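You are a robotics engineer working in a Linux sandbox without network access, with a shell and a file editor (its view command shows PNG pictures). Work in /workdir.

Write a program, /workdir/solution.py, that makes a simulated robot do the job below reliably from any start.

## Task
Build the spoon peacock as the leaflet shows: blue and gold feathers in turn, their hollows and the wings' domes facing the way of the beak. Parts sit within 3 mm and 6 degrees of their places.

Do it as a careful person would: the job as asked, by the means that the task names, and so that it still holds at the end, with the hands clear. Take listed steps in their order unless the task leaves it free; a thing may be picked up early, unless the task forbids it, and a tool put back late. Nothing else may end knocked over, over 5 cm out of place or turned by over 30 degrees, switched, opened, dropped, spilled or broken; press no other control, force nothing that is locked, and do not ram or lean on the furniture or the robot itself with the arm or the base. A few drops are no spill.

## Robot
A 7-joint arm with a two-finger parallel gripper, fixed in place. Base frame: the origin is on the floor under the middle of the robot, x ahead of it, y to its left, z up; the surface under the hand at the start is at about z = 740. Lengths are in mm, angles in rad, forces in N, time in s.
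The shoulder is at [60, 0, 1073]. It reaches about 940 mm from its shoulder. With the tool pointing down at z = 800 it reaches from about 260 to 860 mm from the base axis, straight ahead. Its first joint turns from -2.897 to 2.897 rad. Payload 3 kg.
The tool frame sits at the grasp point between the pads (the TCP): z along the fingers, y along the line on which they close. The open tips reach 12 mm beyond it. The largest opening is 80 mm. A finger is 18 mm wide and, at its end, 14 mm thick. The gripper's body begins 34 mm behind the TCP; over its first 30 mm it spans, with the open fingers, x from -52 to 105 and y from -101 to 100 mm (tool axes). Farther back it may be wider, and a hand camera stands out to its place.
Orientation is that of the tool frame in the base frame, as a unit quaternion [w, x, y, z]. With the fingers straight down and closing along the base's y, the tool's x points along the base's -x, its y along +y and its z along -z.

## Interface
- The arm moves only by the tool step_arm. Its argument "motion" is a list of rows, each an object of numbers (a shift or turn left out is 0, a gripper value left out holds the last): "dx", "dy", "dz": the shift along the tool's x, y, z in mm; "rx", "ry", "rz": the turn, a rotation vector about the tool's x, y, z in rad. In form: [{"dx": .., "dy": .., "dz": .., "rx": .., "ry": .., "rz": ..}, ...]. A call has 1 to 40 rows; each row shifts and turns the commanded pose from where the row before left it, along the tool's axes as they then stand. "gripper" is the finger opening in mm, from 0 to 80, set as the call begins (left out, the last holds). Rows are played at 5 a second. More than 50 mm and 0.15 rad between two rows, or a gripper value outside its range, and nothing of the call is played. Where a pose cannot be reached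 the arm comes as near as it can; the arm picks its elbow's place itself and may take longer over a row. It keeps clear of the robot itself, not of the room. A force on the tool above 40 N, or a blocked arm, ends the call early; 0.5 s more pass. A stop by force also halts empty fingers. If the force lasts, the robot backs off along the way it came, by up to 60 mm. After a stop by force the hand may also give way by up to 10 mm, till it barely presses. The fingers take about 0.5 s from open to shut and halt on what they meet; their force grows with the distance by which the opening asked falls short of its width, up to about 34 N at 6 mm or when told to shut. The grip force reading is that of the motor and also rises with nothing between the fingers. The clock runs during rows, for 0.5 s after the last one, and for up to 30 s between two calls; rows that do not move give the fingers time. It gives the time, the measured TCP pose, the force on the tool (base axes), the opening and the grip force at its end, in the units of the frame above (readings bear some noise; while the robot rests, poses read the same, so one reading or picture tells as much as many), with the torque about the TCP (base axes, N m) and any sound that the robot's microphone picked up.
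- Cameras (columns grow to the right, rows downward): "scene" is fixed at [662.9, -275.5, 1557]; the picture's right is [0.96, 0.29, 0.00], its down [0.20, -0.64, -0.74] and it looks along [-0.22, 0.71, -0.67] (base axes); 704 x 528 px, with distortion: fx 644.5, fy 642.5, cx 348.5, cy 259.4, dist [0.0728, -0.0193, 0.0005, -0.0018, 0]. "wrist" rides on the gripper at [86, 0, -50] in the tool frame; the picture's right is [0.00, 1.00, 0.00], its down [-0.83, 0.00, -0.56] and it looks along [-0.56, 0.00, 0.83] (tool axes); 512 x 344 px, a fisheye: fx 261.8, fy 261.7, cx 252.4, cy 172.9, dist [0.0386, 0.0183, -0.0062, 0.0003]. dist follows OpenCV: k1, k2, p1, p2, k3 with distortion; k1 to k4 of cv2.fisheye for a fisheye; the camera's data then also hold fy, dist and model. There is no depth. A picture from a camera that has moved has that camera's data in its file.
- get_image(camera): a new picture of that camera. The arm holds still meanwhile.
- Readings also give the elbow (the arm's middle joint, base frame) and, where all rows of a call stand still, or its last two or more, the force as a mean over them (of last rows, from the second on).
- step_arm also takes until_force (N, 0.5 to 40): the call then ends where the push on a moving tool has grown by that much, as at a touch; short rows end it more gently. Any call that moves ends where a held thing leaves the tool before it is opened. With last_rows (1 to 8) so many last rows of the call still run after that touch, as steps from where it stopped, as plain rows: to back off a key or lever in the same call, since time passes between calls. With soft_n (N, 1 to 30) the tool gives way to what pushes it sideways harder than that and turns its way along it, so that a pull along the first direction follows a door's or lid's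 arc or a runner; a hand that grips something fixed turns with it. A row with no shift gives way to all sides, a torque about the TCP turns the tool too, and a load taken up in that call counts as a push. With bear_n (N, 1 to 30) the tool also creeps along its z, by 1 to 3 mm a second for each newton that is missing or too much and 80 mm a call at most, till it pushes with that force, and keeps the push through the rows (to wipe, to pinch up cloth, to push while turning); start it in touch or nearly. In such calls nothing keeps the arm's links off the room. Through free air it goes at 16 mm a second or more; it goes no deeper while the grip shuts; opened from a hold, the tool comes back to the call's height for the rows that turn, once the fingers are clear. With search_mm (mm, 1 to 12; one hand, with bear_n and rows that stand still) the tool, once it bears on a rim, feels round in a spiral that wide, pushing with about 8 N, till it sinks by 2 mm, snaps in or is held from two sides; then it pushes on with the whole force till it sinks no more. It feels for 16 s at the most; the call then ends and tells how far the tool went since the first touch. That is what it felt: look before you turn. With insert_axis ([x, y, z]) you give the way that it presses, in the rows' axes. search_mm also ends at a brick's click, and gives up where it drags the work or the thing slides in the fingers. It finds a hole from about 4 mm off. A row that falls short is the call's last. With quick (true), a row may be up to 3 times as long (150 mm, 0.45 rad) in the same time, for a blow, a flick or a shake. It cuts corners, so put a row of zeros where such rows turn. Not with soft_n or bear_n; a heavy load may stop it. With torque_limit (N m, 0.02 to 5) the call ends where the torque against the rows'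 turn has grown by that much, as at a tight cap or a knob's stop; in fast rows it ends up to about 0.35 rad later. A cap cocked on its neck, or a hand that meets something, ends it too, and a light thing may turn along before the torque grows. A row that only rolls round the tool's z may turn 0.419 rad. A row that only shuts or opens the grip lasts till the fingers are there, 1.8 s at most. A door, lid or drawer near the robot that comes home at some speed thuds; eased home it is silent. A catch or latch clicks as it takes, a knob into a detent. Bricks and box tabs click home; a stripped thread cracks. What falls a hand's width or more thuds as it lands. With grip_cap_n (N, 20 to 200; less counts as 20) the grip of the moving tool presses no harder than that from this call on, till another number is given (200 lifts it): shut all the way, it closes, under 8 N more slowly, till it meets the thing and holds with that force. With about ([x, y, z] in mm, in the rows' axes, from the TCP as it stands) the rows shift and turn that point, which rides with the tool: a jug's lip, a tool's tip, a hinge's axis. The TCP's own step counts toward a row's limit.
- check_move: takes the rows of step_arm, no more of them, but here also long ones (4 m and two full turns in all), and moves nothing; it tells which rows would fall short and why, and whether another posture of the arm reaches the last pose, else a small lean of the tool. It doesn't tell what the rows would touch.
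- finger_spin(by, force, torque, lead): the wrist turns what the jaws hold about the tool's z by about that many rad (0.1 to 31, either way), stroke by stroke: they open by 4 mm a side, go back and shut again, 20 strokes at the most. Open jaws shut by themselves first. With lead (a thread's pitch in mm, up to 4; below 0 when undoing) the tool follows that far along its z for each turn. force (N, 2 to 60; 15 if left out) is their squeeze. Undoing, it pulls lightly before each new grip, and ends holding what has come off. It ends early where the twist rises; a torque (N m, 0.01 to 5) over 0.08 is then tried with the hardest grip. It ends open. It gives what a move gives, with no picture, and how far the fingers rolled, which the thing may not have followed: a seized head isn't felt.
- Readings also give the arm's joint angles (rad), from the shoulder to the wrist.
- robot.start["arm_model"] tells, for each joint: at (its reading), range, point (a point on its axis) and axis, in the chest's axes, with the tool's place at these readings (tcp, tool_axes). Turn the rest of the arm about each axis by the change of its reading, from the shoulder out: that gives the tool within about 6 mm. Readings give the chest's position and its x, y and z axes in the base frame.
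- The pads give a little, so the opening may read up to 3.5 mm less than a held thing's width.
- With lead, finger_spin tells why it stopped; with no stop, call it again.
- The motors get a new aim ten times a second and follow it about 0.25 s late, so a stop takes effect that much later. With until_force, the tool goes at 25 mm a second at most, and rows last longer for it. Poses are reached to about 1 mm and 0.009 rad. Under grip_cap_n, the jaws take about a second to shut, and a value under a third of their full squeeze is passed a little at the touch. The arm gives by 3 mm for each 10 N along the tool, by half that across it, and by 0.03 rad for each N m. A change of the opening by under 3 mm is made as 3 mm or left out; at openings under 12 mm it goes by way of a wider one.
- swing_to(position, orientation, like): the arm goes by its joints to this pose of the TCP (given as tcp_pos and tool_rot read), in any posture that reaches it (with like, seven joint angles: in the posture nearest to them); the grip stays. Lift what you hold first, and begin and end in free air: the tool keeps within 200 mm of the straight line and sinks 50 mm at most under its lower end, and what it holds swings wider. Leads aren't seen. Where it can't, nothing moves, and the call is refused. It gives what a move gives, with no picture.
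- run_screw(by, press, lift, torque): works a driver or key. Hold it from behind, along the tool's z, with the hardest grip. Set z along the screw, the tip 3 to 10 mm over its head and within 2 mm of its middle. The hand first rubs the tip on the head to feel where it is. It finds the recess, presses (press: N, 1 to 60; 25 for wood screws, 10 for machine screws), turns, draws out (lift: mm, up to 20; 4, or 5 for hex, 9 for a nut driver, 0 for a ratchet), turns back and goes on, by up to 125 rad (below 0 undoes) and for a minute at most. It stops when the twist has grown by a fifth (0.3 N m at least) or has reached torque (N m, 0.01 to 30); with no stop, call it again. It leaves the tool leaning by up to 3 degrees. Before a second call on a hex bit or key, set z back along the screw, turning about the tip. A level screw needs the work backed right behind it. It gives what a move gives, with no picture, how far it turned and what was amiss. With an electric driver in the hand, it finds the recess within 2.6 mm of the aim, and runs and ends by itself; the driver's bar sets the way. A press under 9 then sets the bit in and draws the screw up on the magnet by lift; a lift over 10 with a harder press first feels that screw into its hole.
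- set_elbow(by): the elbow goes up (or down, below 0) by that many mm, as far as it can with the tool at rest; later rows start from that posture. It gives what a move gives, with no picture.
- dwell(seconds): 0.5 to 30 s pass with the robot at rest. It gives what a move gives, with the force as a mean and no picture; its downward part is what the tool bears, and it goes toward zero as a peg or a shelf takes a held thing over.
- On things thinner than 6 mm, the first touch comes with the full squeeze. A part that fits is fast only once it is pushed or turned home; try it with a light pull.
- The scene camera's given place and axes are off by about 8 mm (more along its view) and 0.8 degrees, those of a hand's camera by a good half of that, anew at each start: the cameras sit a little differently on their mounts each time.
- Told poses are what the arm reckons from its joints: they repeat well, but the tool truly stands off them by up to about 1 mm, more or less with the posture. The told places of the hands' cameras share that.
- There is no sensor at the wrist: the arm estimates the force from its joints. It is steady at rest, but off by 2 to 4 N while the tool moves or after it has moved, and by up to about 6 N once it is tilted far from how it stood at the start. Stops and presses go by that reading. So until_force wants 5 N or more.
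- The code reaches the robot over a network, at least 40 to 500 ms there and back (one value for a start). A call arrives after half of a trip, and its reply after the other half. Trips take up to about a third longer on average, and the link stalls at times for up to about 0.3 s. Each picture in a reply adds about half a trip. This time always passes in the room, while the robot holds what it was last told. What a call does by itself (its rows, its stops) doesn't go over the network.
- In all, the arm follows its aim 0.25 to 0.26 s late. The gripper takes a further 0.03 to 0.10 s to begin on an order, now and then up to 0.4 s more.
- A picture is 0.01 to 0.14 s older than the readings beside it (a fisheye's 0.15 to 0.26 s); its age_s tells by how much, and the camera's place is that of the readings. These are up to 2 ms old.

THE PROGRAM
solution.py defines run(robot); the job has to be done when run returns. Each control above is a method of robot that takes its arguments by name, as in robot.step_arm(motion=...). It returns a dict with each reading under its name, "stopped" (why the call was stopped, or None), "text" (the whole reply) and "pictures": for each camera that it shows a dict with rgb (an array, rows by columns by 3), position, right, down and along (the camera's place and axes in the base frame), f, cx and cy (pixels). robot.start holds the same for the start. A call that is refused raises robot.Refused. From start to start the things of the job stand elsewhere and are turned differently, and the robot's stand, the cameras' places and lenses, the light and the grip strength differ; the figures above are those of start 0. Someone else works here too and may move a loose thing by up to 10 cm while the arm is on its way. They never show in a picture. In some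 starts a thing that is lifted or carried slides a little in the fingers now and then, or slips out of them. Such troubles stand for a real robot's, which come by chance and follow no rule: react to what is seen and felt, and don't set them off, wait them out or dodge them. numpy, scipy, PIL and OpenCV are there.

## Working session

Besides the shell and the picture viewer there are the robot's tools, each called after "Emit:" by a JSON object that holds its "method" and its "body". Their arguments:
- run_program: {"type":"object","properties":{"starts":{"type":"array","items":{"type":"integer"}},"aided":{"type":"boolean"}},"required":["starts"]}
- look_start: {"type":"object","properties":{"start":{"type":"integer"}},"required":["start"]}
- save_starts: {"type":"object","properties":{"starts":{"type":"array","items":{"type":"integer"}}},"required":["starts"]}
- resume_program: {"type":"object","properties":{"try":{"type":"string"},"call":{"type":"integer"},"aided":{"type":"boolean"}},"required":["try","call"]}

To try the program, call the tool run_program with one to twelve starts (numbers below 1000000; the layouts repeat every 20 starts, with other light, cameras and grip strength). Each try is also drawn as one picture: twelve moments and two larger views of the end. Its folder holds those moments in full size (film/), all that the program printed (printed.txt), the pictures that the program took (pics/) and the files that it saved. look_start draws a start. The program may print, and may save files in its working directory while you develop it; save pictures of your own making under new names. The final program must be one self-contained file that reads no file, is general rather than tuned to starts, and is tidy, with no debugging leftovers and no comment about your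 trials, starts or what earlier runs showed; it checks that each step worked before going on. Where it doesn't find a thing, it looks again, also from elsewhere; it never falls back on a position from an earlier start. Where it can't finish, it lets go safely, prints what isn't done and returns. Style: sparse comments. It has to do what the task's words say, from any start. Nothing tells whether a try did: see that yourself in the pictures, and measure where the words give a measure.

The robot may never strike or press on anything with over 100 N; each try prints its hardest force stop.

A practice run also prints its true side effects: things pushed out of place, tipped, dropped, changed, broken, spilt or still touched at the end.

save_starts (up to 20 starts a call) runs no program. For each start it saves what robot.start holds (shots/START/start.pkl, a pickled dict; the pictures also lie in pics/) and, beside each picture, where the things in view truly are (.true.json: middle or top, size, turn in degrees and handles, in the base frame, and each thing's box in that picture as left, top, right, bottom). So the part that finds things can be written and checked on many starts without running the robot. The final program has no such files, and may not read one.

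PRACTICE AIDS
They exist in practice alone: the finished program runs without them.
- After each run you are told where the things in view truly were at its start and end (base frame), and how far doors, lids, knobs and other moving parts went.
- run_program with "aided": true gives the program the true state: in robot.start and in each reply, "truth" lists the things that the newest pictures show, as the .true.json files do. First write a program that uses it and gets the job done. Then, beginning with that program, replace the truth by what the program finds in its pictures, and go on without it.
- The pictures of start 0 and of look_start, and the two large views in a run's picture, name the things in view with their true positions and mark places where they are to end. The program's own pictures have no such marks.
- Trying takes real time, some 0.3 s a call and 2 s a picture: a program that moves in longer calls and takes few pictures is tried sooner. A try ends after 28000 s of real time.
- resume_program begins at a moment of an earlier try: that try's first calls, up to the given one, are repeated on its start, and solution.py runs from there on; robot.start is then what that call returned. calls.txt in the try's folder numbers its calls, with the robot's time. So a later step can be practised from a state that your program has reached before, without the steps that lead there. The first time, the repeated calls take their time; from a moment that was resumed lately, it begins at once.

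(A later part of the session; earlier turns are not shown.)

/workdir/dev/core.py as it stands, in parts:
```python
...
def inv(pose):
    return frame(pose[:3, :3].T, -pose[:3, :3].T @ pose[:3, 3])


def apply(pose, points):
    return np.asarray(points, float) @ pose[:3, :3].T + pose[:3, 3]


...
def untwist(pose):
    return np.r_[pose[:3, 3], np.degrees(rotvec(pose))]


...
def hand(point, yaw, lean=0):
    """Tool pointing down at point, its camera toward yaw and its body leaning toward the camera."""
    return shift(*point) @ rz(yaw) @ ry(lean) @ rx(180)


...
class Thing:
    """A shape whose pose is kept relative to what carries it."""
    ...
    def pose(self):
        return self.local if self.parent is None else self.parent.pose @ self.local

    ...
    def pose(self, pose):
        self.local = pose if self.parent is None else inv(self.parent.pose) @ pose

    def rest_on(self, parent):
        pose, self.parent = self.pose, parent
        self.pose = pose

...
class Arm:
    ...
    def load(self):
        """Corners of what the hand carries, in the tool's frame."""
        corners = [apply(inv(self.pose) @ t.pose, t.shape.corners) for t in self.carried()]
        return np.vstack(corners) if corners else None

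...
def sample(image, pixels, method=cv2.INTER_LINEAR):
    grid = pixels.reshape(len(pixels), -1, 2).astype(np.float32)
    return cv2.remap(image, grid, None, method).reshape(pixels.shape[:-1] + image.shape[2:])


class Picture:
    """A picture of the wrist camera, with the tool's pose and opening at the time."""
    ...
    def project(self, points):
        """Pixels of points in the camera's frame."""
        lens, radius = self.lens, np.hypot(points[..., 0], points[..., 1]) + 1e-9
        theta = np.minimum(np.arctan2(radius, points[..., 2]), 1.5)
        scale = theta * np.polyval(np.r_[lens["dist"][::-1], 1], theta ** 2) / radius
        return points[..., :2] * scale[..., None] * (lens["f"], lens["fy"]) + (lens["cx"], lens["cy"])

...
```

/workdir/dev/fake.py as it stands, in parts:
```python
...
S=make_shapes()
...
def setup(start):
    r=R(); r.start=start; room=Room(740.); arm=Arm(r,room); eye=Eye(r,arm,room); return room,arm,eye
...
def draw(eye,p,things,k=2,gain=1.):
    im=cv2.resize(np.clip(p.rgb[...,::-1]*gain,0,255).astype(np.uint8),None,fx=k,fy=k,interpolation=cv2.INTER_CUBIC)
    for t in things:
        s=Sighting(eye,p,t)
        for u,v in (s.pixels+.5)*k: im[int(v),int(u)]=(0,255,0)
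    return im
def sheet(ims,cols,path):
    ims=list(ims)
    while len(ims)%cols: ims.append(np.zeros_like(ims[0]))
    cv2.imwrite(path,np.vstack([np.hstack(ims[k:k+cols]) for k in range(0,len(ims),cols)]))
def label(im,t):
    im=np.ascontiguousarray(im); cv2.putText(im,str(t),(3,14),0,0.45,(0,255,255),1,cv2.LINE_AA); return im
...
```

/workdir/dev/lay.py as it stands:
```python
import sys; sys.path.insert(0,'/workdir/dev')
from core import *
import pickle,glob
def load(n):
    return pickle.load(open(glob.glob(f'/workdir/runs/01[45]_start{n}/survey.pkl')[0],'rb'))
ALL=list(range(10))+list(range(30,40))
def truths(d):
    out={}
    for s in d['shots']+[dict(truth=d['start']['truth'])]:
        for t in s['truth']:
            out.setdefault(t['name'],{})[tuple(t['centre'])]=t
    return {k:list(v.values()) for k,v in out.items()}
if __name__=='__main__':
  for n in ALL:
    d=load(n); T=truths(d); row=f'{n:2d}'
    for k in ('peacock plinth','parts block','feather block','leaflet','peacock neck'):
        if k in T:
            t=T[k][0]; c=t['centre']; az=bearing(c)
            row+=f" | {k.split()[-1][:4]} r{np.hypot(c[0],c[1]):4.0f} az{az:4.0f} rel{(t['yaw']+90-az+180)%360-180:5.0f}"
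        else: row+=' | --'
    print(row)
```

```bash
cd /workdir; cat dev/dbg.py dev/run1.py dev/fake.py dev/t7.py build.py; cat runs/019_start31/log.txt | cut -c1-260
```

```text
import pickle, time, traceback, zlib
np.set_printoptions(precision=1,suppress=True,linewidth=220)
def rig(robot):
    j=Job(robot); a=j.arm; log=open('log.txt','w'); out=open('shots.pkl','wb'); st=dict(n=0,calls=0,truth=[],t0=time.time())
    pickle.dump(robot.start,out)
    def say(*x): print(f"{a.reading['time']:6.1f} c{st['calls']}",*x,file=log,flush=True)
    j.say=say; j.st=st
    for name in ('step_arm','get_image','set_elbow','dwell','swing_to'):
        def mk(f,name):
            def g(**k):
                r=f(**k); st['calls']+=1
                if r.get('truth'): st['truth']=r['truth']
                if name=='step_arm':
                    odd=[l for l in r['text'].split('\n') if 'sound' in l or 'heard' in l or 'out of reach' in l]
                    if r['stopped'] or odd: say('   !',r['stopped'],str(odd)[:200],'F',r['force'],'open',r['opening'])
                return r
            return g
        setattr(robot,name,mk(getattr(robot,name),name))
    look=j.eye.look
    def look2():
        p=look(); p.n=st['n']; st['n']+=1
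        pickle.dump(dict(data=p.lens,tool=p.tool,opening=p.opening,truth=st['truth'],mount=j.eye.mount,read={k:v for k,v in a.reading.items() if k!='pictures'},calls=st['calls'],
            things=[(t.name,t.pose,t.rides(a)) for t in j.room.things]),out); out.flush(); return p
    j.eye.look=look2
    fit=j.eye.fit
    def fit2(pictures,slacks,*x,**k):
        b={t:t.local for t in slacks}; r=fit(pictures,slacks,*x,**k)
        if len(pictures)<5: say('   fit',[p.n for p in pictures],*[f'{t.name} {s:.2f} {untwist(inv(b[t])@t.local)}' for t,s in zip(slacks,r)])
        return r
    j.eye.fit=fit2
    def truth(t):
        c=apply(t.pose,(t.shape.corners.min(0)+t.shape.corners.max(0))/2); T=[x for x in st['truth'] if t.name in x['name']]
        if not T: return ''
        x=min(T,key=lambda x:np.linalg.norm(c-x['centre'])); return f"truth {apply(inv(j.plinth.pose),x['centre'])} off {t.pose[:3,:3].T@(x['centre']-c)} tilt {x['tilt']} vs {np.degrees(np.arccos(t.pose[2,2].clip(-1,1))):.1f}"
    j.truth=truth
    def wrap(o,name,after=None):
        f=getattr(o,name)
        def g(*x,**k):
            say(name,*[getattr(v,'name','') for v in x]); r=f(*x,**k)
            if after: after(r,*x)
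            return r
        setattr(o,name,g)
    def state(p): return dict(parts=[(q.name,getattr(q.parent,'name',None),q.local) for q in j.parts])
    wrap(j,'survey'); wrap(j,'calibrate'); wrap(j,'find_neck',lambda r,*x:say('  ',truth(j.neck)))
    wrap(j,'set_plinth',lambda r:say('  ',untwist(j.plinth.pose)))
    wrap(j,'plan',lambda r,p:say('   grip',p.grips.index(r[0]),'to',getattr(r[1].owner,'name',None),untwist(r[1].local)))
    wrap(j,'take',lambda r,t,g:say('   open',a.opening,'err',untwist(inv(g.pose)@inv(t.local)),'q',np.array(a.reading['joint angles']),'F',a.force))
    wrap(j,'inspect',lambda r,p:say('  ',truth(p)))
    wrap(j,'insert',lambda r,p,pl:say('  ',r,untwist(inv(pl.pose)@p.pose),'q',np.array(a.reading['joint angles']),'F',a.force))
    wrap(j,'study',lambda r,t:say('  ',untwist(inv(t.place.local)@t.local) if getattr(t,'place',None) else '',truth(t)))
    return j
def guarded(j,f):
    try: f()
    except Exception as e:
        j.say(traceback.format_exc()); print(traceback.format_exc()[-350:])
    print('real',round(time.time()-j.st['t0']),'pictures',j.st['n'])
def run(robot):
    j=rig(robot); a=j.arm
    def push(part,place,height):
        ax=place.pose[:3,2]; tr=[f'{height():.1f}']
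        if part.kind=='tube': return
        for k in range(40 if part.kind=='fan' else 14):
            a.go(shift(*(ax*-1.5))@a.aim,step=1.5); f=a.force@ax; tr.append(f'{height():.1f}:{f:.0f}')
            if f>(30 if part.kind=='fan' else 16): break
        j.say('   push',*tr); a.go(a.pose)
    j.push=push
    guarded(j,j.build)
from lay import *
import time
np.set_printoptions(precision=2,suppress=True,linewidth=200)
S=make_shapes()
class R: pass
def setup(start):
    r=R(); r.start=start; room=Room(740.); arm=Arm(r,room); eye=Eye(r,arm,room); return room,arm,eye
def furnish():
    T={}
    def add(n,shape,parent=None,local=EYE): T[n]=Thing(n,S[shape],T.get(parent),local)
    for n in ('block','rack','plinth','leaflet','neck'): add(n,n)
    add('fan','fan','block',shift(45,70,50)); add('body','body','block',shift(-65,50,20)); add('crest','crest','block',shift(30,-70,4)@rx(1.5))
    for k,x in enumerate((20,70)): add(f'tube{k}','tube','block',shift(x,5,20))
    for k,x in enumerate((-75,-20)): add(f'wing{k}','wing','block',shift(x,-70,4)@rx(2.5))
    for k,x in enumerate((-50,0,50)): add(f'gold{k}','feather','rack',shift(x,-40.4,4)@rx(-3.15))
    for k,x in enumerate((-75,-25,25,75)): add(f'blue{k}','feather','rack',shift(x,39.6,4)@rx(-3.15))
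    return T
def true_poses(truth):
    g=lambda n:[t for t in truth if t['name']==n]
    out={}
    if g('peacock plinth'): t=g('peacock plinth')[0]; out['plinth']=shift(*t['centre'][:2],740)@rz(t['yaw'])
    if len(g('leg tube'))==2:
        out['block']=shift(*np.mean([t['centre'][:2] for t in g('leg tube')],0),740)@rz(g('peacock body')[0]['yaw'])@shift(-45,-5)
    if len(g('blue feather'))==4:
        out['rack']=shift(*np.mean([t['centre'][:2] for t in g('blue feather')],0),740)@rz(g('blue feather')[0]['yaw'])@shift(0,-45)
    if g('peacock neck'): t=g('peacock neck')[0]; out['neck']=shift(*t['centre'])@rz(t['yaw'])
    return out
def draw(eye,p,things,k=2,gain=1.):
    im=cv2.resize(np.clip(p.rgb[...,::-1]*gain,0,255).astype(np.uint8),None,fx=k,fy=k,interpolation=cv2.INTER_CUBIC)
    for t in things:
        s=Sighting(eye,p,t)
        for u,v in (s.pixels+.5)*k: im[int(v),int(u)]=(0,255,0)
    return im
def sheet(ims,cols,path):
    ims=list(ims)
    while len(ims)%cols: ims.append(np.zeros_like(ims[0]))
    cv2.imwrite(path,np.vstack([np.hstack(ims[k:k+cols]) for k in range(0,len(ims),cols)]))
def label(im,t):
    im=np.ascontiguousarray(im); cv2.putText(im,str(t),(3,14),0,0.45,(0,255,255),1,cv2.LINE_AA); return im
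def lookat(start):
    c=start['pictures']['scene']; return c['position']+c['along']*(740-c['position'][2])/c['along'][2]
from fake import *
start=pickle.load(open('/workdir/shots/11/start.pkl','rb'))
room,arm,eye=setup(start); c=pickle.load(open('cal11b.pkl','rb')); eye.mount=c['mount']
def pic(p):
    arm.reading=p['read']; return Picture(p,arm.pose,arm.opening)
def crop(eye,p,things,centre,half=45,k=4,gain=1.3):
    im=draw(eye,p,things,k,gain); u,v=(p.project(apply(inv(p.tool@eye.mount),centre))*k).astype(int)
    im=cv2.copyMakeBorder(im,*[half*k*2]*4,cv2.BORDER_CONSTANT); u+=half*k*2; v+=half*k*2
    return im[v-half*k:v+half*k,u-half*k:u+half*k]
def scene(p):
    room.things[:]=[Thing(n,S[n],None,raised(P,-.55)) for n,P in p['things']]
    return lambda n,at: min([t for t in room.things if t.name==n],key=lambda t:np.linalg.norm(t.pose[:3,3]-at))
if __name__=='__main__':
  ims=[]
  for run,k,name,tgt in ((10,7,'fan','plinth'),(10,14,'tube','plinth'),(10,28,'body','plinth'),(10,35,'wing','body'),(10,42,'wing','body'),(13,7,'feather','fan'),(13,8,'feather','fan'),(13,6,'feather',None)):
    p=pickle.load(open(f'/workdir/runs/0{run}_start11/shots.pkl','rb'))[k]; P=pic(p); get=scene(p)
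    t=get(name,arm.pose[:3,3]-(0,0,100*(name=='feather'))); t.pose=raised(t.pose,.55); t.rest_on(arm); l0=t.local
    tip=apply(t.pose,(0,0,-28 if name=='fan' else 0))
    sl={t:((1,1,1,1,1.5,1),inv(t.local))}
    if tgt: g=get(tgt,tip); g0=g.pose; sl[g]=((1,1,.5,.3,.3,1),EYE)
    sc=eye.fit([P],sl)
    print(p['tag'],np.round(sc,2),untwist(inv(l0)@t.local),untwist(inv(g0)@g.pose) if tgt else '')
    ims.append(label(crop(eye,P,list(sl),tip*.7+.3*arm.pose[:3,3],60,3),p['tag']))
    ims.append(label(crop(eye,P,[],tip*.7+.3*arm.pose[:3,3],60,3),p['tag']))
  sheet(ims,4,'/workdir/v/a.png')
import glob,sys
core=''.join(open(f).read() for f in sorted(glob.glob('/workdir/src/*.py')))
open('/workdir/dev/core.py','w').write(core)
if len(sys.argv)>1:
    extra=''.join('\n\n'+open(f).read() for f in sys.argv[1:] if f!='final')
    open('/workdir/solution.py','w').write(core+extra)
   0.0 c0 survey
  24.4 c15 calibrate
  57.9 c31 find_neck 
  57.9 c31    fit [] neck 0.00 [ 0.  0.  0. -0. -0. -0.]
  67.4 c35    fit [15, 16] neck 0.48 [-0.2  3.   1.2  0.5  0.  -0. ]
  67.4 c35    truth [ 62.4 374.7   7.4] off [ 0.2 -0.2 -0.2] tilt 88 vs 87.5
  67.4 c35 set_plinth
  67.4 c35 take plinth 
  74.6 c38    fit [17] plinth 0.74 [ 0.4 -0.1  0.  -0.  -0.  -0.1]
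  76.3 c40    fit [17, 18] plinth 0.73 [-0.1  0.1  0.1 -0.   0.   0. ]
  90.8 c53    open 30.1 err [-0.2  0.2  0.1  0.   0.1 -0.1] q [ 0.4  0.5  0.3  2.2 -0.3  0.5 -1.4] F [-0.5 -0.3  0.5]
  99.5 c58    [483.7 347.  739.    0.    0.  -62.3]
  99.5 c58 study plinth
 109.8 c62    fit [19, 20] plinth 0.66 [ 0.3  0.3  0.  -0.   0.   0.2]
 109.8 c62     truth [-0.1 -0.1 41. ] off [-0.1 -0.1  1. ] tilt 0 vs 0.0
 109.8 c62 plan fan
 109.8 c62    grip 0 to plinth [ 0. 38. 68.  0.  0.  0.]
 109.8 c62 take fan 
 114.4 c65    fit [21] block 0.85 [ 0.6 -0.   0.   0.   0.  -0.1] fan 0.61 [-0.2  0.1  0.1  0.2 -0.4 -0.1]
 116.2 c67    fit [21, 22] block 0.81 [-0.3  0.   0.1  0.   0.   0.1] fan 0.60 [-0.   0.   0.1  0.   0.   0.1]
 127.6 c77    open 7.8 err [ 0.1  0.3  0.5 -0.1  0.1 -0.1] q [-0.   0.5  0.3  2.1 -0.2  0.6 -2. ] F [ 1.7  0.4 -1.1]
 129.8 c78 inspect fan
 135.7 c82    fit [23, 24] fan 0.79 [-1.  -0.4 -0.   0.1  0.5 -0.1]
 135.7 c82    truth [-40.  157.8 164. ] off [ 1.  -0.1  0.1] tilt 16 vs 15.9
 135.7 c82 insert fan 
 140.6 c84    fit [25] plinth 0.73 [ 0.   0.5  0.2  0.  -0.  -0.2]
 142.3 c86    fit [25, 26] plinth 0.74 [-0.   0.   0.2  0.  -0.  -0. ] fan 0.77 [ 0.3 -0.   0.1 -0.  -0.1  0.1]
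 149.6 c94    ! stopped in row 5: the force on the tool changed by as much as was asked; the commanded pose now lies on the row's line, as far along as the tool got [] F [0.7, 2.0, -1.7] open 7.8
 176.7 c120    push 24.9 24.9:3 24.9:5 24.9:10 24.9:12 23.5:11 22.8:13 20.9:14 19.6:14 18.8:15 18.8:17 17.5:20 16.4:20 14.9:20 13.5:20 12.3:21 10.9:21 8.8:19 8.0:20 5.6:20 4.4:20 3.3:20 0.9:21 0.6:23 0.6:26 0.6:29 0.6:32
 177.7 c121    True [-0.6  0.1  0.6 -0.1  0.1  0. ] q [ 0.4  0.5  0.3  2.1 -0.2  0.6 -1.2] F [-0.3 -0.2  2.4]
 180.7 c123 study fan
 188.3 c127    fit [27, 28] plinth 0.71 [ 0.1 -0.1 -0.3 -0.   0.   0.2] fan 0.68 [-0.2  0.5  0.8 -0.  -0.2 -0.2]
 188.3 c127    [-0.2  0.5  0.8 -0.  -0.2 -0.2] truth [-0.2 38.  82. ] off [-0.  -0.5  0.2] tilt 0 vs 0.2
 188.3 c127 plan gold feather
 188.3 c127    grip 0 to fan [20.   0.  27.5  0.  36.   0. ]
 188.3 c127 take gold feather 
 190.9 c129    fit [29] rack 0.86 [ 1.2  0.3 -0.1 -0.   0.  -0.1] gold feather 0.59 [ 0.1  0.3  0.   0.5 -0.6  2.2]
 192.8 c131    fit [29, 30] rack 0.85 [-0.   0.1  0.1  0.   0.  -0. ] gold feather 0.62 [ 0.  -0.1  0.  -0.2 -0.1  1.3]
 206.4 c143    open 6.2 err [-0.3 -0.8 -0.3  0.2 -0.2 -0. ] q [ 0.7  0.4  0.4  2.2 -0.2  0.6 -0.8] F [-0.2  0.6 -0.6]
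 208.2 c144 inspect gold feather
 215.9 c148    fit [31, 32] gold feather 0.71 [-6.8 -2.1 -1.4 -1.3  3.5 -1.6]
 215.9 c148    truth [-31.2 131.3 178.9] off [3.2 0.7 2.1] tilt 31 vs 33.9
 215.9 c148 insert gold feather 
 221.4 c150    fit [33] plinth 0.75 [ 0.3  0.   0.1 -0.  -0.  -0.2] fan 0.51 [-0.  -0.1  0.  -0.8  0.1  0.6]
 223.2 c152    fit [33, 34] plinth 0.73 [ 0.   0.4  0.3  0.  -0.   0.1] fan 0.52 [-0.  -0.2  0.   0.   0.  -0.1] gold feather 0.59 [-0.4 -0.   0.1  0.   0.2  0.1]
 225.6 c155    ! stopped in row 4: the force on the tool changed by as much as was asked; the commanded pose now lies on the row's line, as far along as the tool got [] F [-0.2, -0.1, -1.6] open 6.2
 228.1 c156    False [ 0.1  0.  29.3 -0.1  0.2  0.1] q [-0.1  0.3  0.5  2.   0.5  0.9 -2. ] F [-1.   1.4 -3.8]
 228.1 c156 inspect gold feather
 234.7 c160    fit [35, 36] gold feather 0.73 [-4.7 -0.1 -0.2 -0.1  1.8 -0.4]
 234.7 c160    truth [-29.1 122.8 174.6] off [5.9 0.5 2.9] tilt 31 vs 35.4
 234.7 c160 insert gold feather 
 240.3 c162    fit [37] plinth 0.74 [ 0.3 -0.3  0.   0.  -0.  -0. ] fan 0.54 [ 0.1 -0.2  0.1  0.6  0.4 -1.8]
 242.1 c164    fit [37, 38] plinth 0.75 [-0.3  0.   0.   0.  -0.  -0. ] fan 0.56 [ 0.   0.1 -0.  -0.   0.   0.1] gold feather 0.60 [ 0.8  0.1 -0.2  0.1 -0.3  0.1]
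 249.5 c172    ! stopped in row 5: the force on the tool changed by as much as was asked; the commanded pose now lies on the row's line, as far along as the tool got [] F [0.7, 0.9, -1.1] open 6.2
 264.7 c186    push 16.2 16.1:1 16.2:4 16.2:6 10.3:-2 8.6:-0 7.5:0 6.3:-0 5.3:2 5.3:4 5.3:5 4.7:7 4.6:9 2.1:8 2.0:11
 265.7 c187    True [-0.2  2.   2.1  0.2  0.3 -0.1] q [-0.1  0.3  0.5  2.1  0.5  0.8 -2. ] F [-1.7  0.9  0.9]
 268.6 c189 study gold feather
 277.6 c193    fit [39, 40] plinth 0.65 [-8.4  0.5 -0.2  0.  -0.   1.2] fan 0.59 [0.5 0.1 0.1 0.6 0.6 1.4] gold feather 0.13 [ 0.1  0.4 -0.1  2.2 -0.6  0.1]
 277.6 c193    [ 0.1  0.4 -0.1  2.2 -0.6  0.1] truth [ 89.8  39.4 125.7] off [38.1  1.6 -3.3] tilt 60 vs 36.3
 277.6 c193 plan gold feather
 277.6 c193    grip 0 to fan [ 0.  0. 34.  0.  0.  0.]
 277.6 c193 take gold feather 
 280.5 c195    fit [41] rack 0.85 [ 0.3 -1.4 -0.1  0.  -0.  -0. ] gold feather 0.64 [-0.1  0.3 -0.   0.9  1.  -0.1]
 282.7 c197    fit [41, 42] rack 0.86 [ 0.1 -0.   0.   0.  -0.   0. ] gold feather 0.68 [ 0.1  0.1  0.   0.1 -1.2 -0.1]
 290.3 c203    open 6.2 err [-0.2 -0.5 -0.   0.4 -0.   0.1] q [ 0.6  0.5  0.5  2.1 -0.3  0.7 -0.6] F [1.2 1.6 1.5]
 292.1 c204 inspect gold feather
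 301.6 c208    fit [43, 44] gold feather 0.72 [-2.5 -2.  -1.9 -1.1  1.  -1.7]
 301.6 c208    truth [-20.5 131.3 177.8] off [ 2.2 -0.1  1.9] tilt 31 vs 31.3
 301.6 c208 insert gold feather 
 306.8 c210    fit [45] plinth 0.73 [ 0.7  0.3  0.2 -0.  -0.   0.2] fan 0.42 [-0.4  0.   0.  -0.3 -0.9  0.5]
 308.6 c212    fit [45, 46] plinth 0.73 [ 0.2  0.1  0.4 -0.  -0.   0. ] fan 0.47 [-0.1 -0.1 -0.  -0.  -0.1 -0.1] gold feather 0.62 [-0.  -0.1  0.3 -0.1 -0.1 -0.1]
 315.9 c220    ! stopped in row 12: the force on the tool changed by as much as was asked; the commanded pose now lies on the row's line, as far along as the tool got [] F [0.7, 2.4, 2.7] open 6.2
 326.1 c226    push -2.6 -2.6:5 -2.6:9 -2.6:11 -2.6:12 -2.7:16 -2.7:17
 327.1 c227    True [-1.   1.  -2.7  0.1  0.3 -0.2] q [ 0.1  0.3  0.6  2.1 -0.2  0.8 -1.3] F [-1.6  2.2  1.1]
 330.0 c229 study gold feather
 339.1 c233    fit [47, 48] plinth 0.65 [-0.  -0.9 -0.3 -0.   0.   0.1] fan 0.59 [ 0.4  0.  -0.1  0.3  1.5 -0.4] gold feather 0.62 [-0.1  0.3  0.1 -1.3  1.   2. ]
 339.1 c233    [-0.1  0.3  0.1 -1.3  1.   2. ] truth [  3.9  42.4 170.5] off [ 0.2  0.8 -0.3] tilt 2 vs 2.4
 339.1 c233 plan gold feather
 339.1 c233    grip 0 to fan [-20.    0.   27.5   0.  -36.    0. ]
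 339.1 c233 take gold feather 
 343.5 c235    fit [49] rack 0.84 [ 0.  -2.   0.2  0.   0.  -0. ] gold feather 0.68 [ 0.1  0.1  0.   0.2 -0.4 -0.5]
 345.4 c237    fit [49, 50] rack 0.86 [ 0.1 -0.1  0.   0.  -0.  -0.1] gold feather 0.71 [-0.1  0.2 -0.   0.   0.5  0.1]
 359.0 c249    open 6.5 err [ 0.1 -0.  -0.5  0.3  0.2 -0.3] q [ 0.7  0.6  0.6  2.  -0.4  0.8 -0.5] F [1.7 2.2 0.9]
 360.9 c250 inspect gold feather
 369.3 c254    fit [51, 52] gold feather 0.74 [-6.  -2.8 -1.1 -1.2  2.9 -0.9]
 369.3 c254    truth [-28.  187.6 209.5] off [2.6 0.5 1.7] tilt 1 vs 3.3
 369.3 c254 insert gold feather 
 376.0 c256    fit [53] plinth 0.69 [-0.8  0.5  0.2 -0.   0.  -0.1] fan 0.37 [ 0.3  0.1  0.  -0.9  0.6  0.4]
 377.7 c258    fit [53, 54] plinth 0.71 [-0.3  0.1  0.3 -0.   0.  -0.1] fan 0.46 [ 0.1 -0.2  0.   0.1  0.2 -0. ] gold feather 0.74 [-0.1  0.   0.3  0.  -0.  -0.2]
 383.1 c264    ! stopped in row 5: the force on the tool changed by as much as was asked; the commanded pose now lies on the row's line, as far along as the tool got [] F [2.4, 0.5, 2.8] open 6.2
 386.1 c265    False [ 0.4  0.1 29.6 -0.2 -0.4  0.1] q [ 0.7  0.5  0.4  1.7 -0.7  1.4 -0.8] F [ 2.5  1.  -0.6]
 386.1 c265 inspect gold feather
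 393.9 c269    fit [55, 56] gold feather 0.76 [-8.8 -0.2 -0.5 -0.2  3.8 -0.7]
 393.9 c269    truth [-23.3 179.9 209. ] off [6.6 0.7 1.9] tilt 2 vs 7.3
 393.9 c269 insert gold feather 
 400.6 c271    fit [57] plinth 0.71 [ 0.2  0.3  0.2 -0.   0.   0. ] fan 0.45 [ 0.1 -0.2  0.   0.8  0.2 -0.2]
 402.3 c273    fit [57, 58] plinth 0.73 [-0.2 -0.2  0.3 -0.   0.  -0. ] fan 0.45 [ 0.   0.1  0.  -0.7  0.  -0.1] gold feather 0.69 [ 0.4  0.1  0.2  0.1 -0.2 -0.3]
 409.7 c281    ! stopped in row 9: the force on the tool changed by as much as was asked; the commanded pose now lies on the row's line, as far along as the tool got [] F [1.0, 1.5, 3.0] open 6.2
 425.7 c295    push 7.8 7.7:6 7.6:8 7.7:9 7.6:13 4.8:10 1.9:8 0.1:9 -0.7:8 -0.8:11 -4.6:9 -4.8:11 -7.2:7 -9.8:9 -10.0:11
 426.7 c296    True [ -1.7   1.4 -10.2   0.1  -0.2  -0.1] q [ 0.7  0.6  0.3  1.7 -0.8  1.4 -0.7] F [-0.9  0.1  6.3]
 426.7 c297    ! None ['heard: thud'] F [0.5, -0.1, 3.4] open 24.2
 429.5 c298 study gold feather
 438.2 c302    fit [59, 60] plinth 0.33 [ 7.5  2.1 -0.1 -0.   0.  -2.7] fan 0.31 [ 0.9  0.5 -0.  -1.7  2.7 -3.3] gold feather 0.18 [ 0.  -0.1  0.1 -0.8  0.1 -0.5]
 438.2 c302    [ 0.  -0.1  0.1 -0.8  0.1 -0.5] truth [ 17.8  43.7 169.6] off [ 65.6   0.1 -23.6] tilt 4 vs 31.2
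 438.2 c302 plan blue feather
 438.2 c302    grip 0 to fan [27.5  0.  20.   0.  54.   0. ]
 438.2 c302 take blue feather 
 441.2 c304    fit [61] rack 0.85 [ 0.1 -2.9 -0.  -0.  -0.   0.5] blue feather 0.71 [ 0.   0.1  0.  -0.  -0.3 -0.4]
 443.2 c306    fit [61, 62] rack 0.86 [-0.1  0.1 -0.1 -0.  -0.   0. ] blue feather 0.70 [-0.   0.2 -0.   0.1  0.2 -0.3]
 458.8 c320    open 6.2 err [-0.8  0.  -0.3  0.5  0.   0.3] q [ 0.6  0.5  0.4  2.  -0.2  0.7 -0.9] F [0.3 1.2 1. ]
 460.6 c321 inspect blue feather
 468.2 c325    fit [63, 64] blue feather 0.56 [ 5.6 -0.8 -2.5 -0.3 -2.7  1.2]
 468.2 c325    truth [-33.4 122.7 198.7] off [28.1 -0.7 12.8] tilt 29 vs 12.5
 468.2 c325 insert blue feather 
 468.2 c325 Traceback (most recent call last):
  File "solution.py", line 1326, in guarded
    try: f()
         ~^^
  File "solution.py", line 1271, in build
    self.move(part, *self.plan(part))
    ~~~~~~~~~^^^^^^^^^^^^^^^^^^^^^^^^
  File "solution.py", line 1245, in move
    if self.insert(part, place):
       ~~~~~~~~~~~^^^^^^^^^^^^^
  File "solution.py", line 1312, in g
    say(name,*[getattr(v,'name','') for v in x]); r=f(*x,**k)
                                                    ~^^^^^^^^
  File "solution.py", line 1212, in insert
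    arm.travel(over(28))
    ~~~~~~~~~~^^^^^^^^^^
  File "solution.py", line 452, in travel
    top, across, posture = self.route(goal)
                           ~~~~~~~~~~^^^^^^
  File "solution.py", line 449, in route
    raise Trouble("no clear way")
<run_path>.Trouble: no clear way
```

```bash
cd /workdir; ls runs/019_start31 runs/019_start31/film; cat runs/019_start31/printed.txt | tail -30 | cut -c1-400; cat dev/lay.py
```

```text
runs/019_start31:
calls.txt
film
film.png
log.txt
pics
printed.txt
shots.pkl
solution.py

runs/019_start31/film:
00_0s.png
01_24s.png
02_48s.png
03_76s.png
04_107s.png
05_141s.png
06_166s.png
07_206s.png
08_260s.png
09_324s.png
10_393s.png
11_468s.png
         ~^^^^^^^^
  File "solution.py", line 1212, in insert
    arm.travel(over(28))
    ~~~~~~~~~~^^^^^^^^^^
  File "solution.py", line 452, in travel
    top, across, posture = self.route(goal)
                           ~~~~~~~~~~^^^^^^
  File "solution.py", line 449, in route
    raise Trouble("no clear way")
<run_path>.Trouble: no clear way

real 309 pictures 65
import sys; sys.path.insert(0,'/workdir/dev')
from core import *
import pickle,glob
def load(n):
    return pickle.load(open(glob.glob(f'/workdir/runs/01[45]_start{n}/survey.pkl')[0],'rb'))
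ALL=list(range(10))+list(range(30,40))
def truths(d):
    out={}
    for s in d['shots']+[dict(truth=d['start']['truth'])]:
        for t in s['truth']:
            out.setdefault(t['name'],{})[tuple(t['centre'])]=t
    return {k:list(v.values()) for k,v in out.items()}
if __name__=='__main__':
  for n in ALL:
    d=load(n); T=truths(d); row=f'{n:2d}'
    for k in ('peacock plinth','parts block','feather block','leaflet','peacock neck'):
        if k in T:
            t=T[k][0]; c=t['centre']; az=bearing(c)
            row+=f" | {k.split()[-1][:4]} r{np.hypot(c[0],c[1]):4.0f} az{az:4.0f} rel{(t['yaw']+90-az+180)%360-180:5.0f}"
        else: row+=' | --'
    print(row)
```

View /workdir/runs/019_start31/film.png

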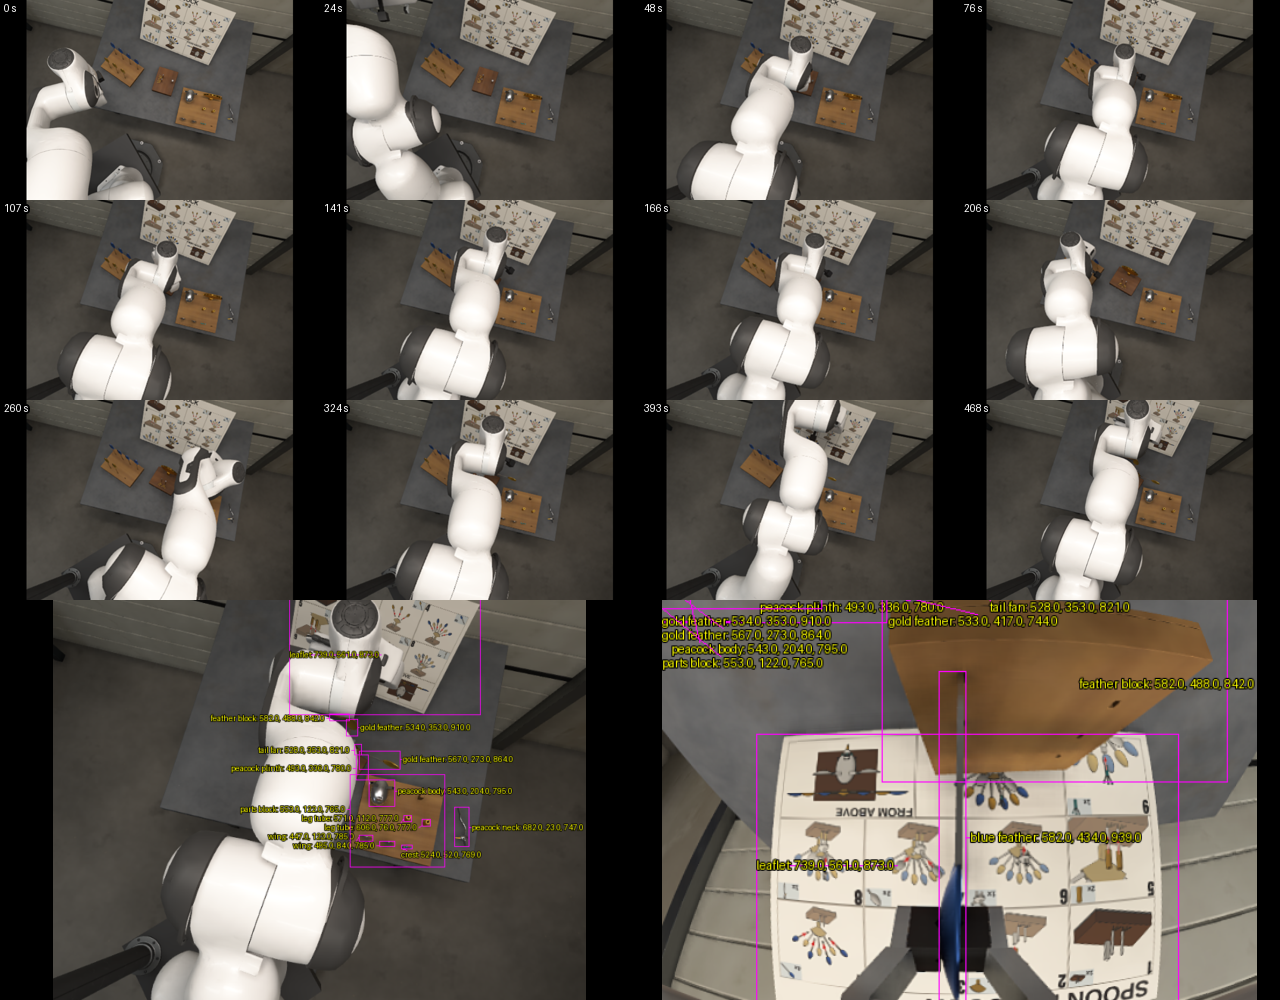

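```bash
cd /workdir; cat > dev/shots.py <<'E'
from fake import *
import glob
class Run:
    def __init__(s,n):
        d=glob.glob(f'/workdir/runs/{n}*')[0]; f=open(d+'/shots.pkl','rb'); s.start=pickle.load(f); s.shots=[]
        while True:
            try: s.shots.append(pickle.load(f))
            except EOFError: break
        s.room,s.arm,s.eye=setup(s.start)
    def pic(s,k):
        p=s.shots[k]; P=Picture(p['data'],p['tool'],p['opening']); P.n=k; return P
    def scene(s,k):
        p=s.shots[k]; s.arm.reading=p['read']; s.eye.mount=p['mount']; s.room.things[:]=[]
        for n,P,held in p['things']:
            t=Thing(n,S[n.split()[-1]],None,P)
            if held: t.rest_on(s.arm); s.held=t
            s.room.things.append(t)
    def get(s,n,at=None):
        at=s.arm.pose[:3,3] if at is None else at
        return min([t for t in s.room.things if n in t.name],key=lambda t:np.linalg.norm(apply(t.pose,t.shape.corners.mean(0))-at))
def crop(eye,p,things,centre,half=45,k=4,gain=1.3):
    im=draw(eye,p,things,k,gain); u,v=(p.project(apply(inv(p.tool@eye.mount),centre))*k).astype(int)
    im=cv2.copyMakeBorder(im,*[half*k*2]*4,cv2.BORDER_CONSTANT); u+=half*k*2; v+=half*k*2
    return im[v-half*k:v+half*k,u-half*k:u+half*k]
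E
cat > dev/t13.py <<'E'
from shots import *
r=Run('019'); ims=[]
for k in (31,43,51,63):
    r.scene(k); P=r.pic(k); t=r.held
    c=apply(t.pose,(0,0,60))
    ims+= [label(crop(r.eye,P,[t],c,70,3,1.0),k),label(crop(r.eye,P,[],c,70,3,1.0),k)]
sheet(ims,4,'/workdir/v/a.png')
E
cd dev && python t13.py
```

```text
(no output)
```

View /workdir/v/a.png

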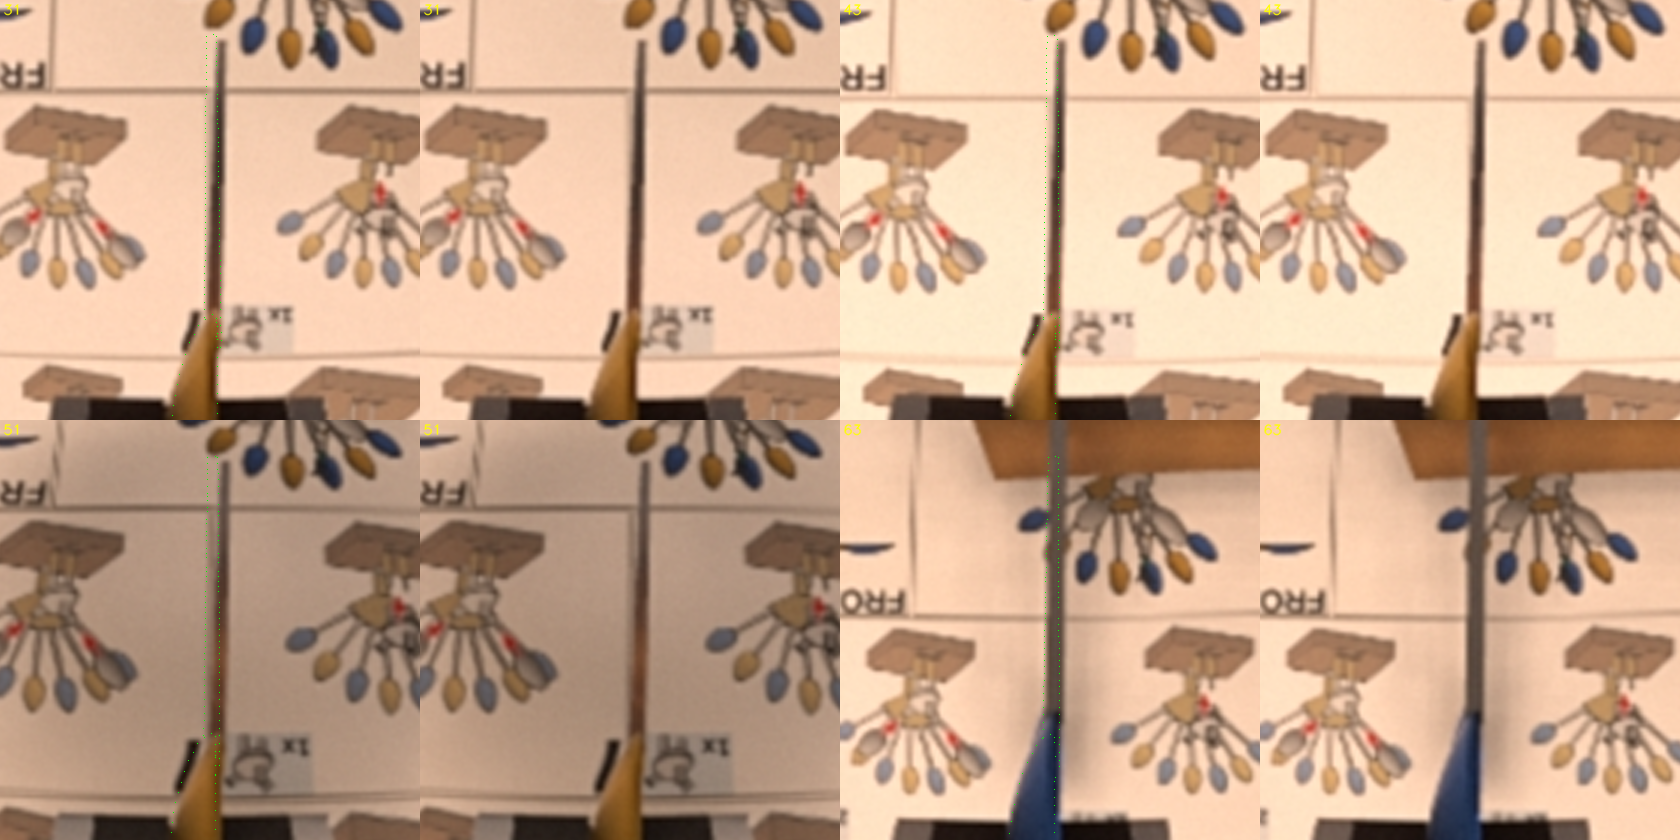

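```bash
cd /workdir; sed -n 128,146p runs/019_start31/calls.txt | cut -c1-330; ls runs/019_start31/pics | head -5; cat > dev/t14.py <<'E'
from shots import *
r=Run('019'); ims=[]
for k in (15,16):
    r.scene(k); P=r.pic(k); r.scene(17); t=r.get('neck'); 
    c=apply(t.pose,(0,0,15))
    ims+= [label(crop(r.eye,P,[],c,30,7,1.6),k)]
for k in (30,34,46,62):
    r.scene(k); P=r.pic(k); t=r.get('feather') if k in(30,62) else r.held
    ims+= [label(crop(r.eye,P,[t],apply(t.pose,(0,0,0)),30,7,1.6),k)]
for k in (31,43,51):
    r.scene(k); P=r.pic(k); t=r.held
    ims+= [label(crop(r.eye,P,[t],apply(t.pose,(0,0,120)),70,3,1.),k)]
sheet(ims,3,'/workdir/v/a.png')
E
cd dev; python t14.py
```

```text
128 190.9 s step_arm
129 190.9 s get_image
130 192.8 s step_arm
131 192.9 s get_image
132 194.8 s step_arm
133 195.8 s step_arm
134 196.7 s step_arm
135 197.7 s step_arm
136 199.1 s step_arm
137 200.1 s step_arm
138 201.1 s step_arm
139 202.1 s step_arm
140 203.0 s step_arm
141 204.0 s step_arm
142 205.0 s step_arm
143 206.4 s step_arm
144 208.2 s step_arm
145 214.7 s step_arm
146 214.8 s get_image
000_scene.json
000_scene.png
000_wrist.json
000_wrist.png
004_wrist.json
```

View /workdir/v/a.png

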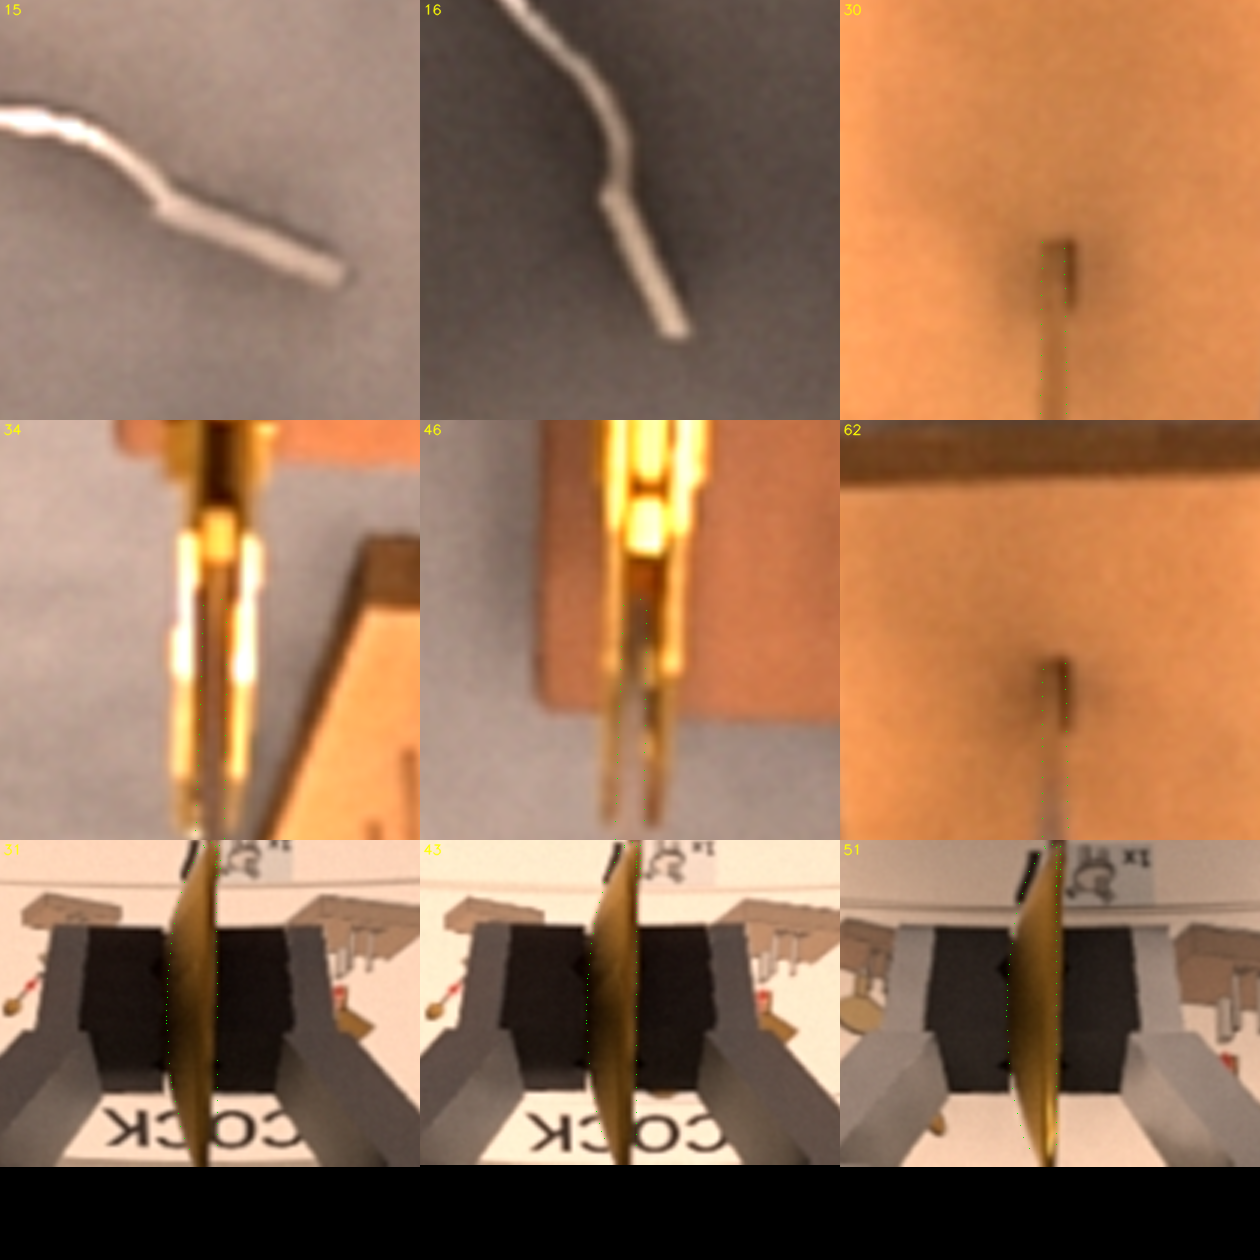

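```bash
cd /workdir
cat > dev/t15.py <<'E'
from shots import *
r=Run('019')
for k in (31,43,51):
    r.scene(k); P=r.pic(k); Q=r.pic(k+1); t=r.held
    a=P.rgb.mean(2); b=Q.rgb.mean(2); im=np.maximum(a,b*np.median(a[100:250,150:350]/b[100:250,150:350]))
    print(k,'local',untwist(inv(hand((0,0,0),0))@t.local), 'mount',r.eye.mount[:3,3])
    T=inv(r.eye.mount)@t.local
    ys=np.arange(-8,8.01,.1)
    for z in (1.5,3,6,10,15,20,25,30,40,50,60,70,80,85):
        x=4 if z<20 else 4-(z-20)/70*1.65
        px=P.project(apply(T,np.c_[0*ys+x,ys,0*ys+z])); v=sample(im,px[None],cv2.INTER_CUBIC)[0]
        bg=np.median(v); lo=v.min(); i=v.argmin(); h=(bg+lo)/2
        l=i; 
        while l>0 and v[l]<h: l-=1
        rr=i
        while rr<len(v)-1 and v[rr]<h: rr+=1
        print(f'z{z}: c{(ys[l]+ys[rr])/2:.2f} w{ys[rr]-ys[l]-.1:.2f} {lo:.0f}/{bg:.0f}',end=' | ')
        if z==6: yc=(ys[l]+ys[rr])/2
    zs=np.arange(-8,14,1.); px=P.project(apply(T,np.c_[0*zs+4,0*zs+yc,zs])); print('\n',zs,'\n',sample(im,px[None],cv2.INTER_CUBIC)[0].round())
E
cd dev; python t15.py
```

```text
31 local [   0.65   -3.66 -116.24   -0.19   -0.2    -0.01] mount [ 90.46   2.68 -50.44]
z1.5: c-2.65 w2.20 196/206 | z3: c-2.55 w2.20 144/206 | z6: c-2.45 w2.00 100/206 | z10: c-2.25 w2.00 97/205 | z15: c-2.10 w2.10 91/203 | z20: c-1.85 w2.00 84/206 | z25: c-1.80 w1.90 82/207 | z30: c-1.65 w2.00 62/207 | z40: c-1.50 w1.90 50/209 | z50: c-1.20 w2.10 52/211 | z60: c-0.85 w2.00 50/214 | z70: c-0.70 w2.10 61/217 | z80: c-0.30 w2.30 72/217 | z85: c-0.20 w2.10 70/205 | 
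 [-8. -7. -6. -5. -4. -3. -2. -1.  0.  1.  2.  3.  4.  5.  6.  7.  8.  9. 10. 11. 12. 13.] 
 [204. 204. 203. 203. 204. 205. 206. 207. 207. 207. 182. 144. 115. 100. 100. 103. 102. 100. 100.  98.  96.  96.]
43 local [   0.18   -3.85 -115.99   -0.4    -0.01    0.06] mount [ 90.46   2.68 -50.44]
z1.5: c-2.20 w2.10 199/222 | z3: c-2.20 w2.10 153/223 | z6: c-2.15 w2.00 105/222 | z10: c-1.95 w2.00 98/222 | z15: c-1.80 w2.10 93/221 | z20: c-1.75 w2.00 90/223 | z25: c-1.60 w2.10 76/223 | z30: c-1.55 w2.00 65/224 | z40: c-1.40 w1.90 54/226 | z50: c-1.15 w2.20 56/227 | z60: c-0.90 w2.10 56/229 | z70: c-0.65 w2.00 72/231 | z80: c-0.35 w2.20 77/231 | z85: c-0.30 w2.10 72/230 | 
 [-8. -7. -6. -5. -4. -3. -2. -1.  0.  1.  2.  3.  4.  5.  6.  7.  8.  9. 10. 11. 12. 13.] 
 [221. 220. 219. 219. 219. 220. 222. 222. 221. 208. 182. 153. 124. 107. 105. 102.  99.  98.  99. 101. 101. 100.]
51 local [  -0.63   -3.04 -116.46   -0.26    0.24   -0.25] mount [ 90.46   2.68 -50.44]
z1.5: c-3.00 w1.70 143/155 | z3: c-3.05 w2.00 108/155 | z6: c-2.95 w2.00 78/155 | z10: c-2.75 w2.20 81/155 | z15: c-2.60 w2.10 78/155 | z20: c-2.50 w2.10 80/158 | z25: c-2.40 w2.10 76/155 | z30: c-2.30 w2.10 76/156 | z40: c-2.10 w2.10 63/156 | z50: c-1.85 w2.40 62/154 | z60: c-1.55 w2.40 72/149 | z70: c-1.30 w2.30 77/143 | z80: c-1.00 w2.30 68/147 | z85: c-0.95 w2.20 55/144 | 
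 [-8. -7. -6. -5. -4. -3. -2. -1.  0.  1.  2.  3.  4.  5.  6.  7.  8.  9. 10. 11. 12. 13.] 
 [156. 156. 155. 154. 153. 152. 152. 155. 158. 151. 134. 108.  87.  80.  78.  80.  81.  82.  82.  82.  82.  82.]
```

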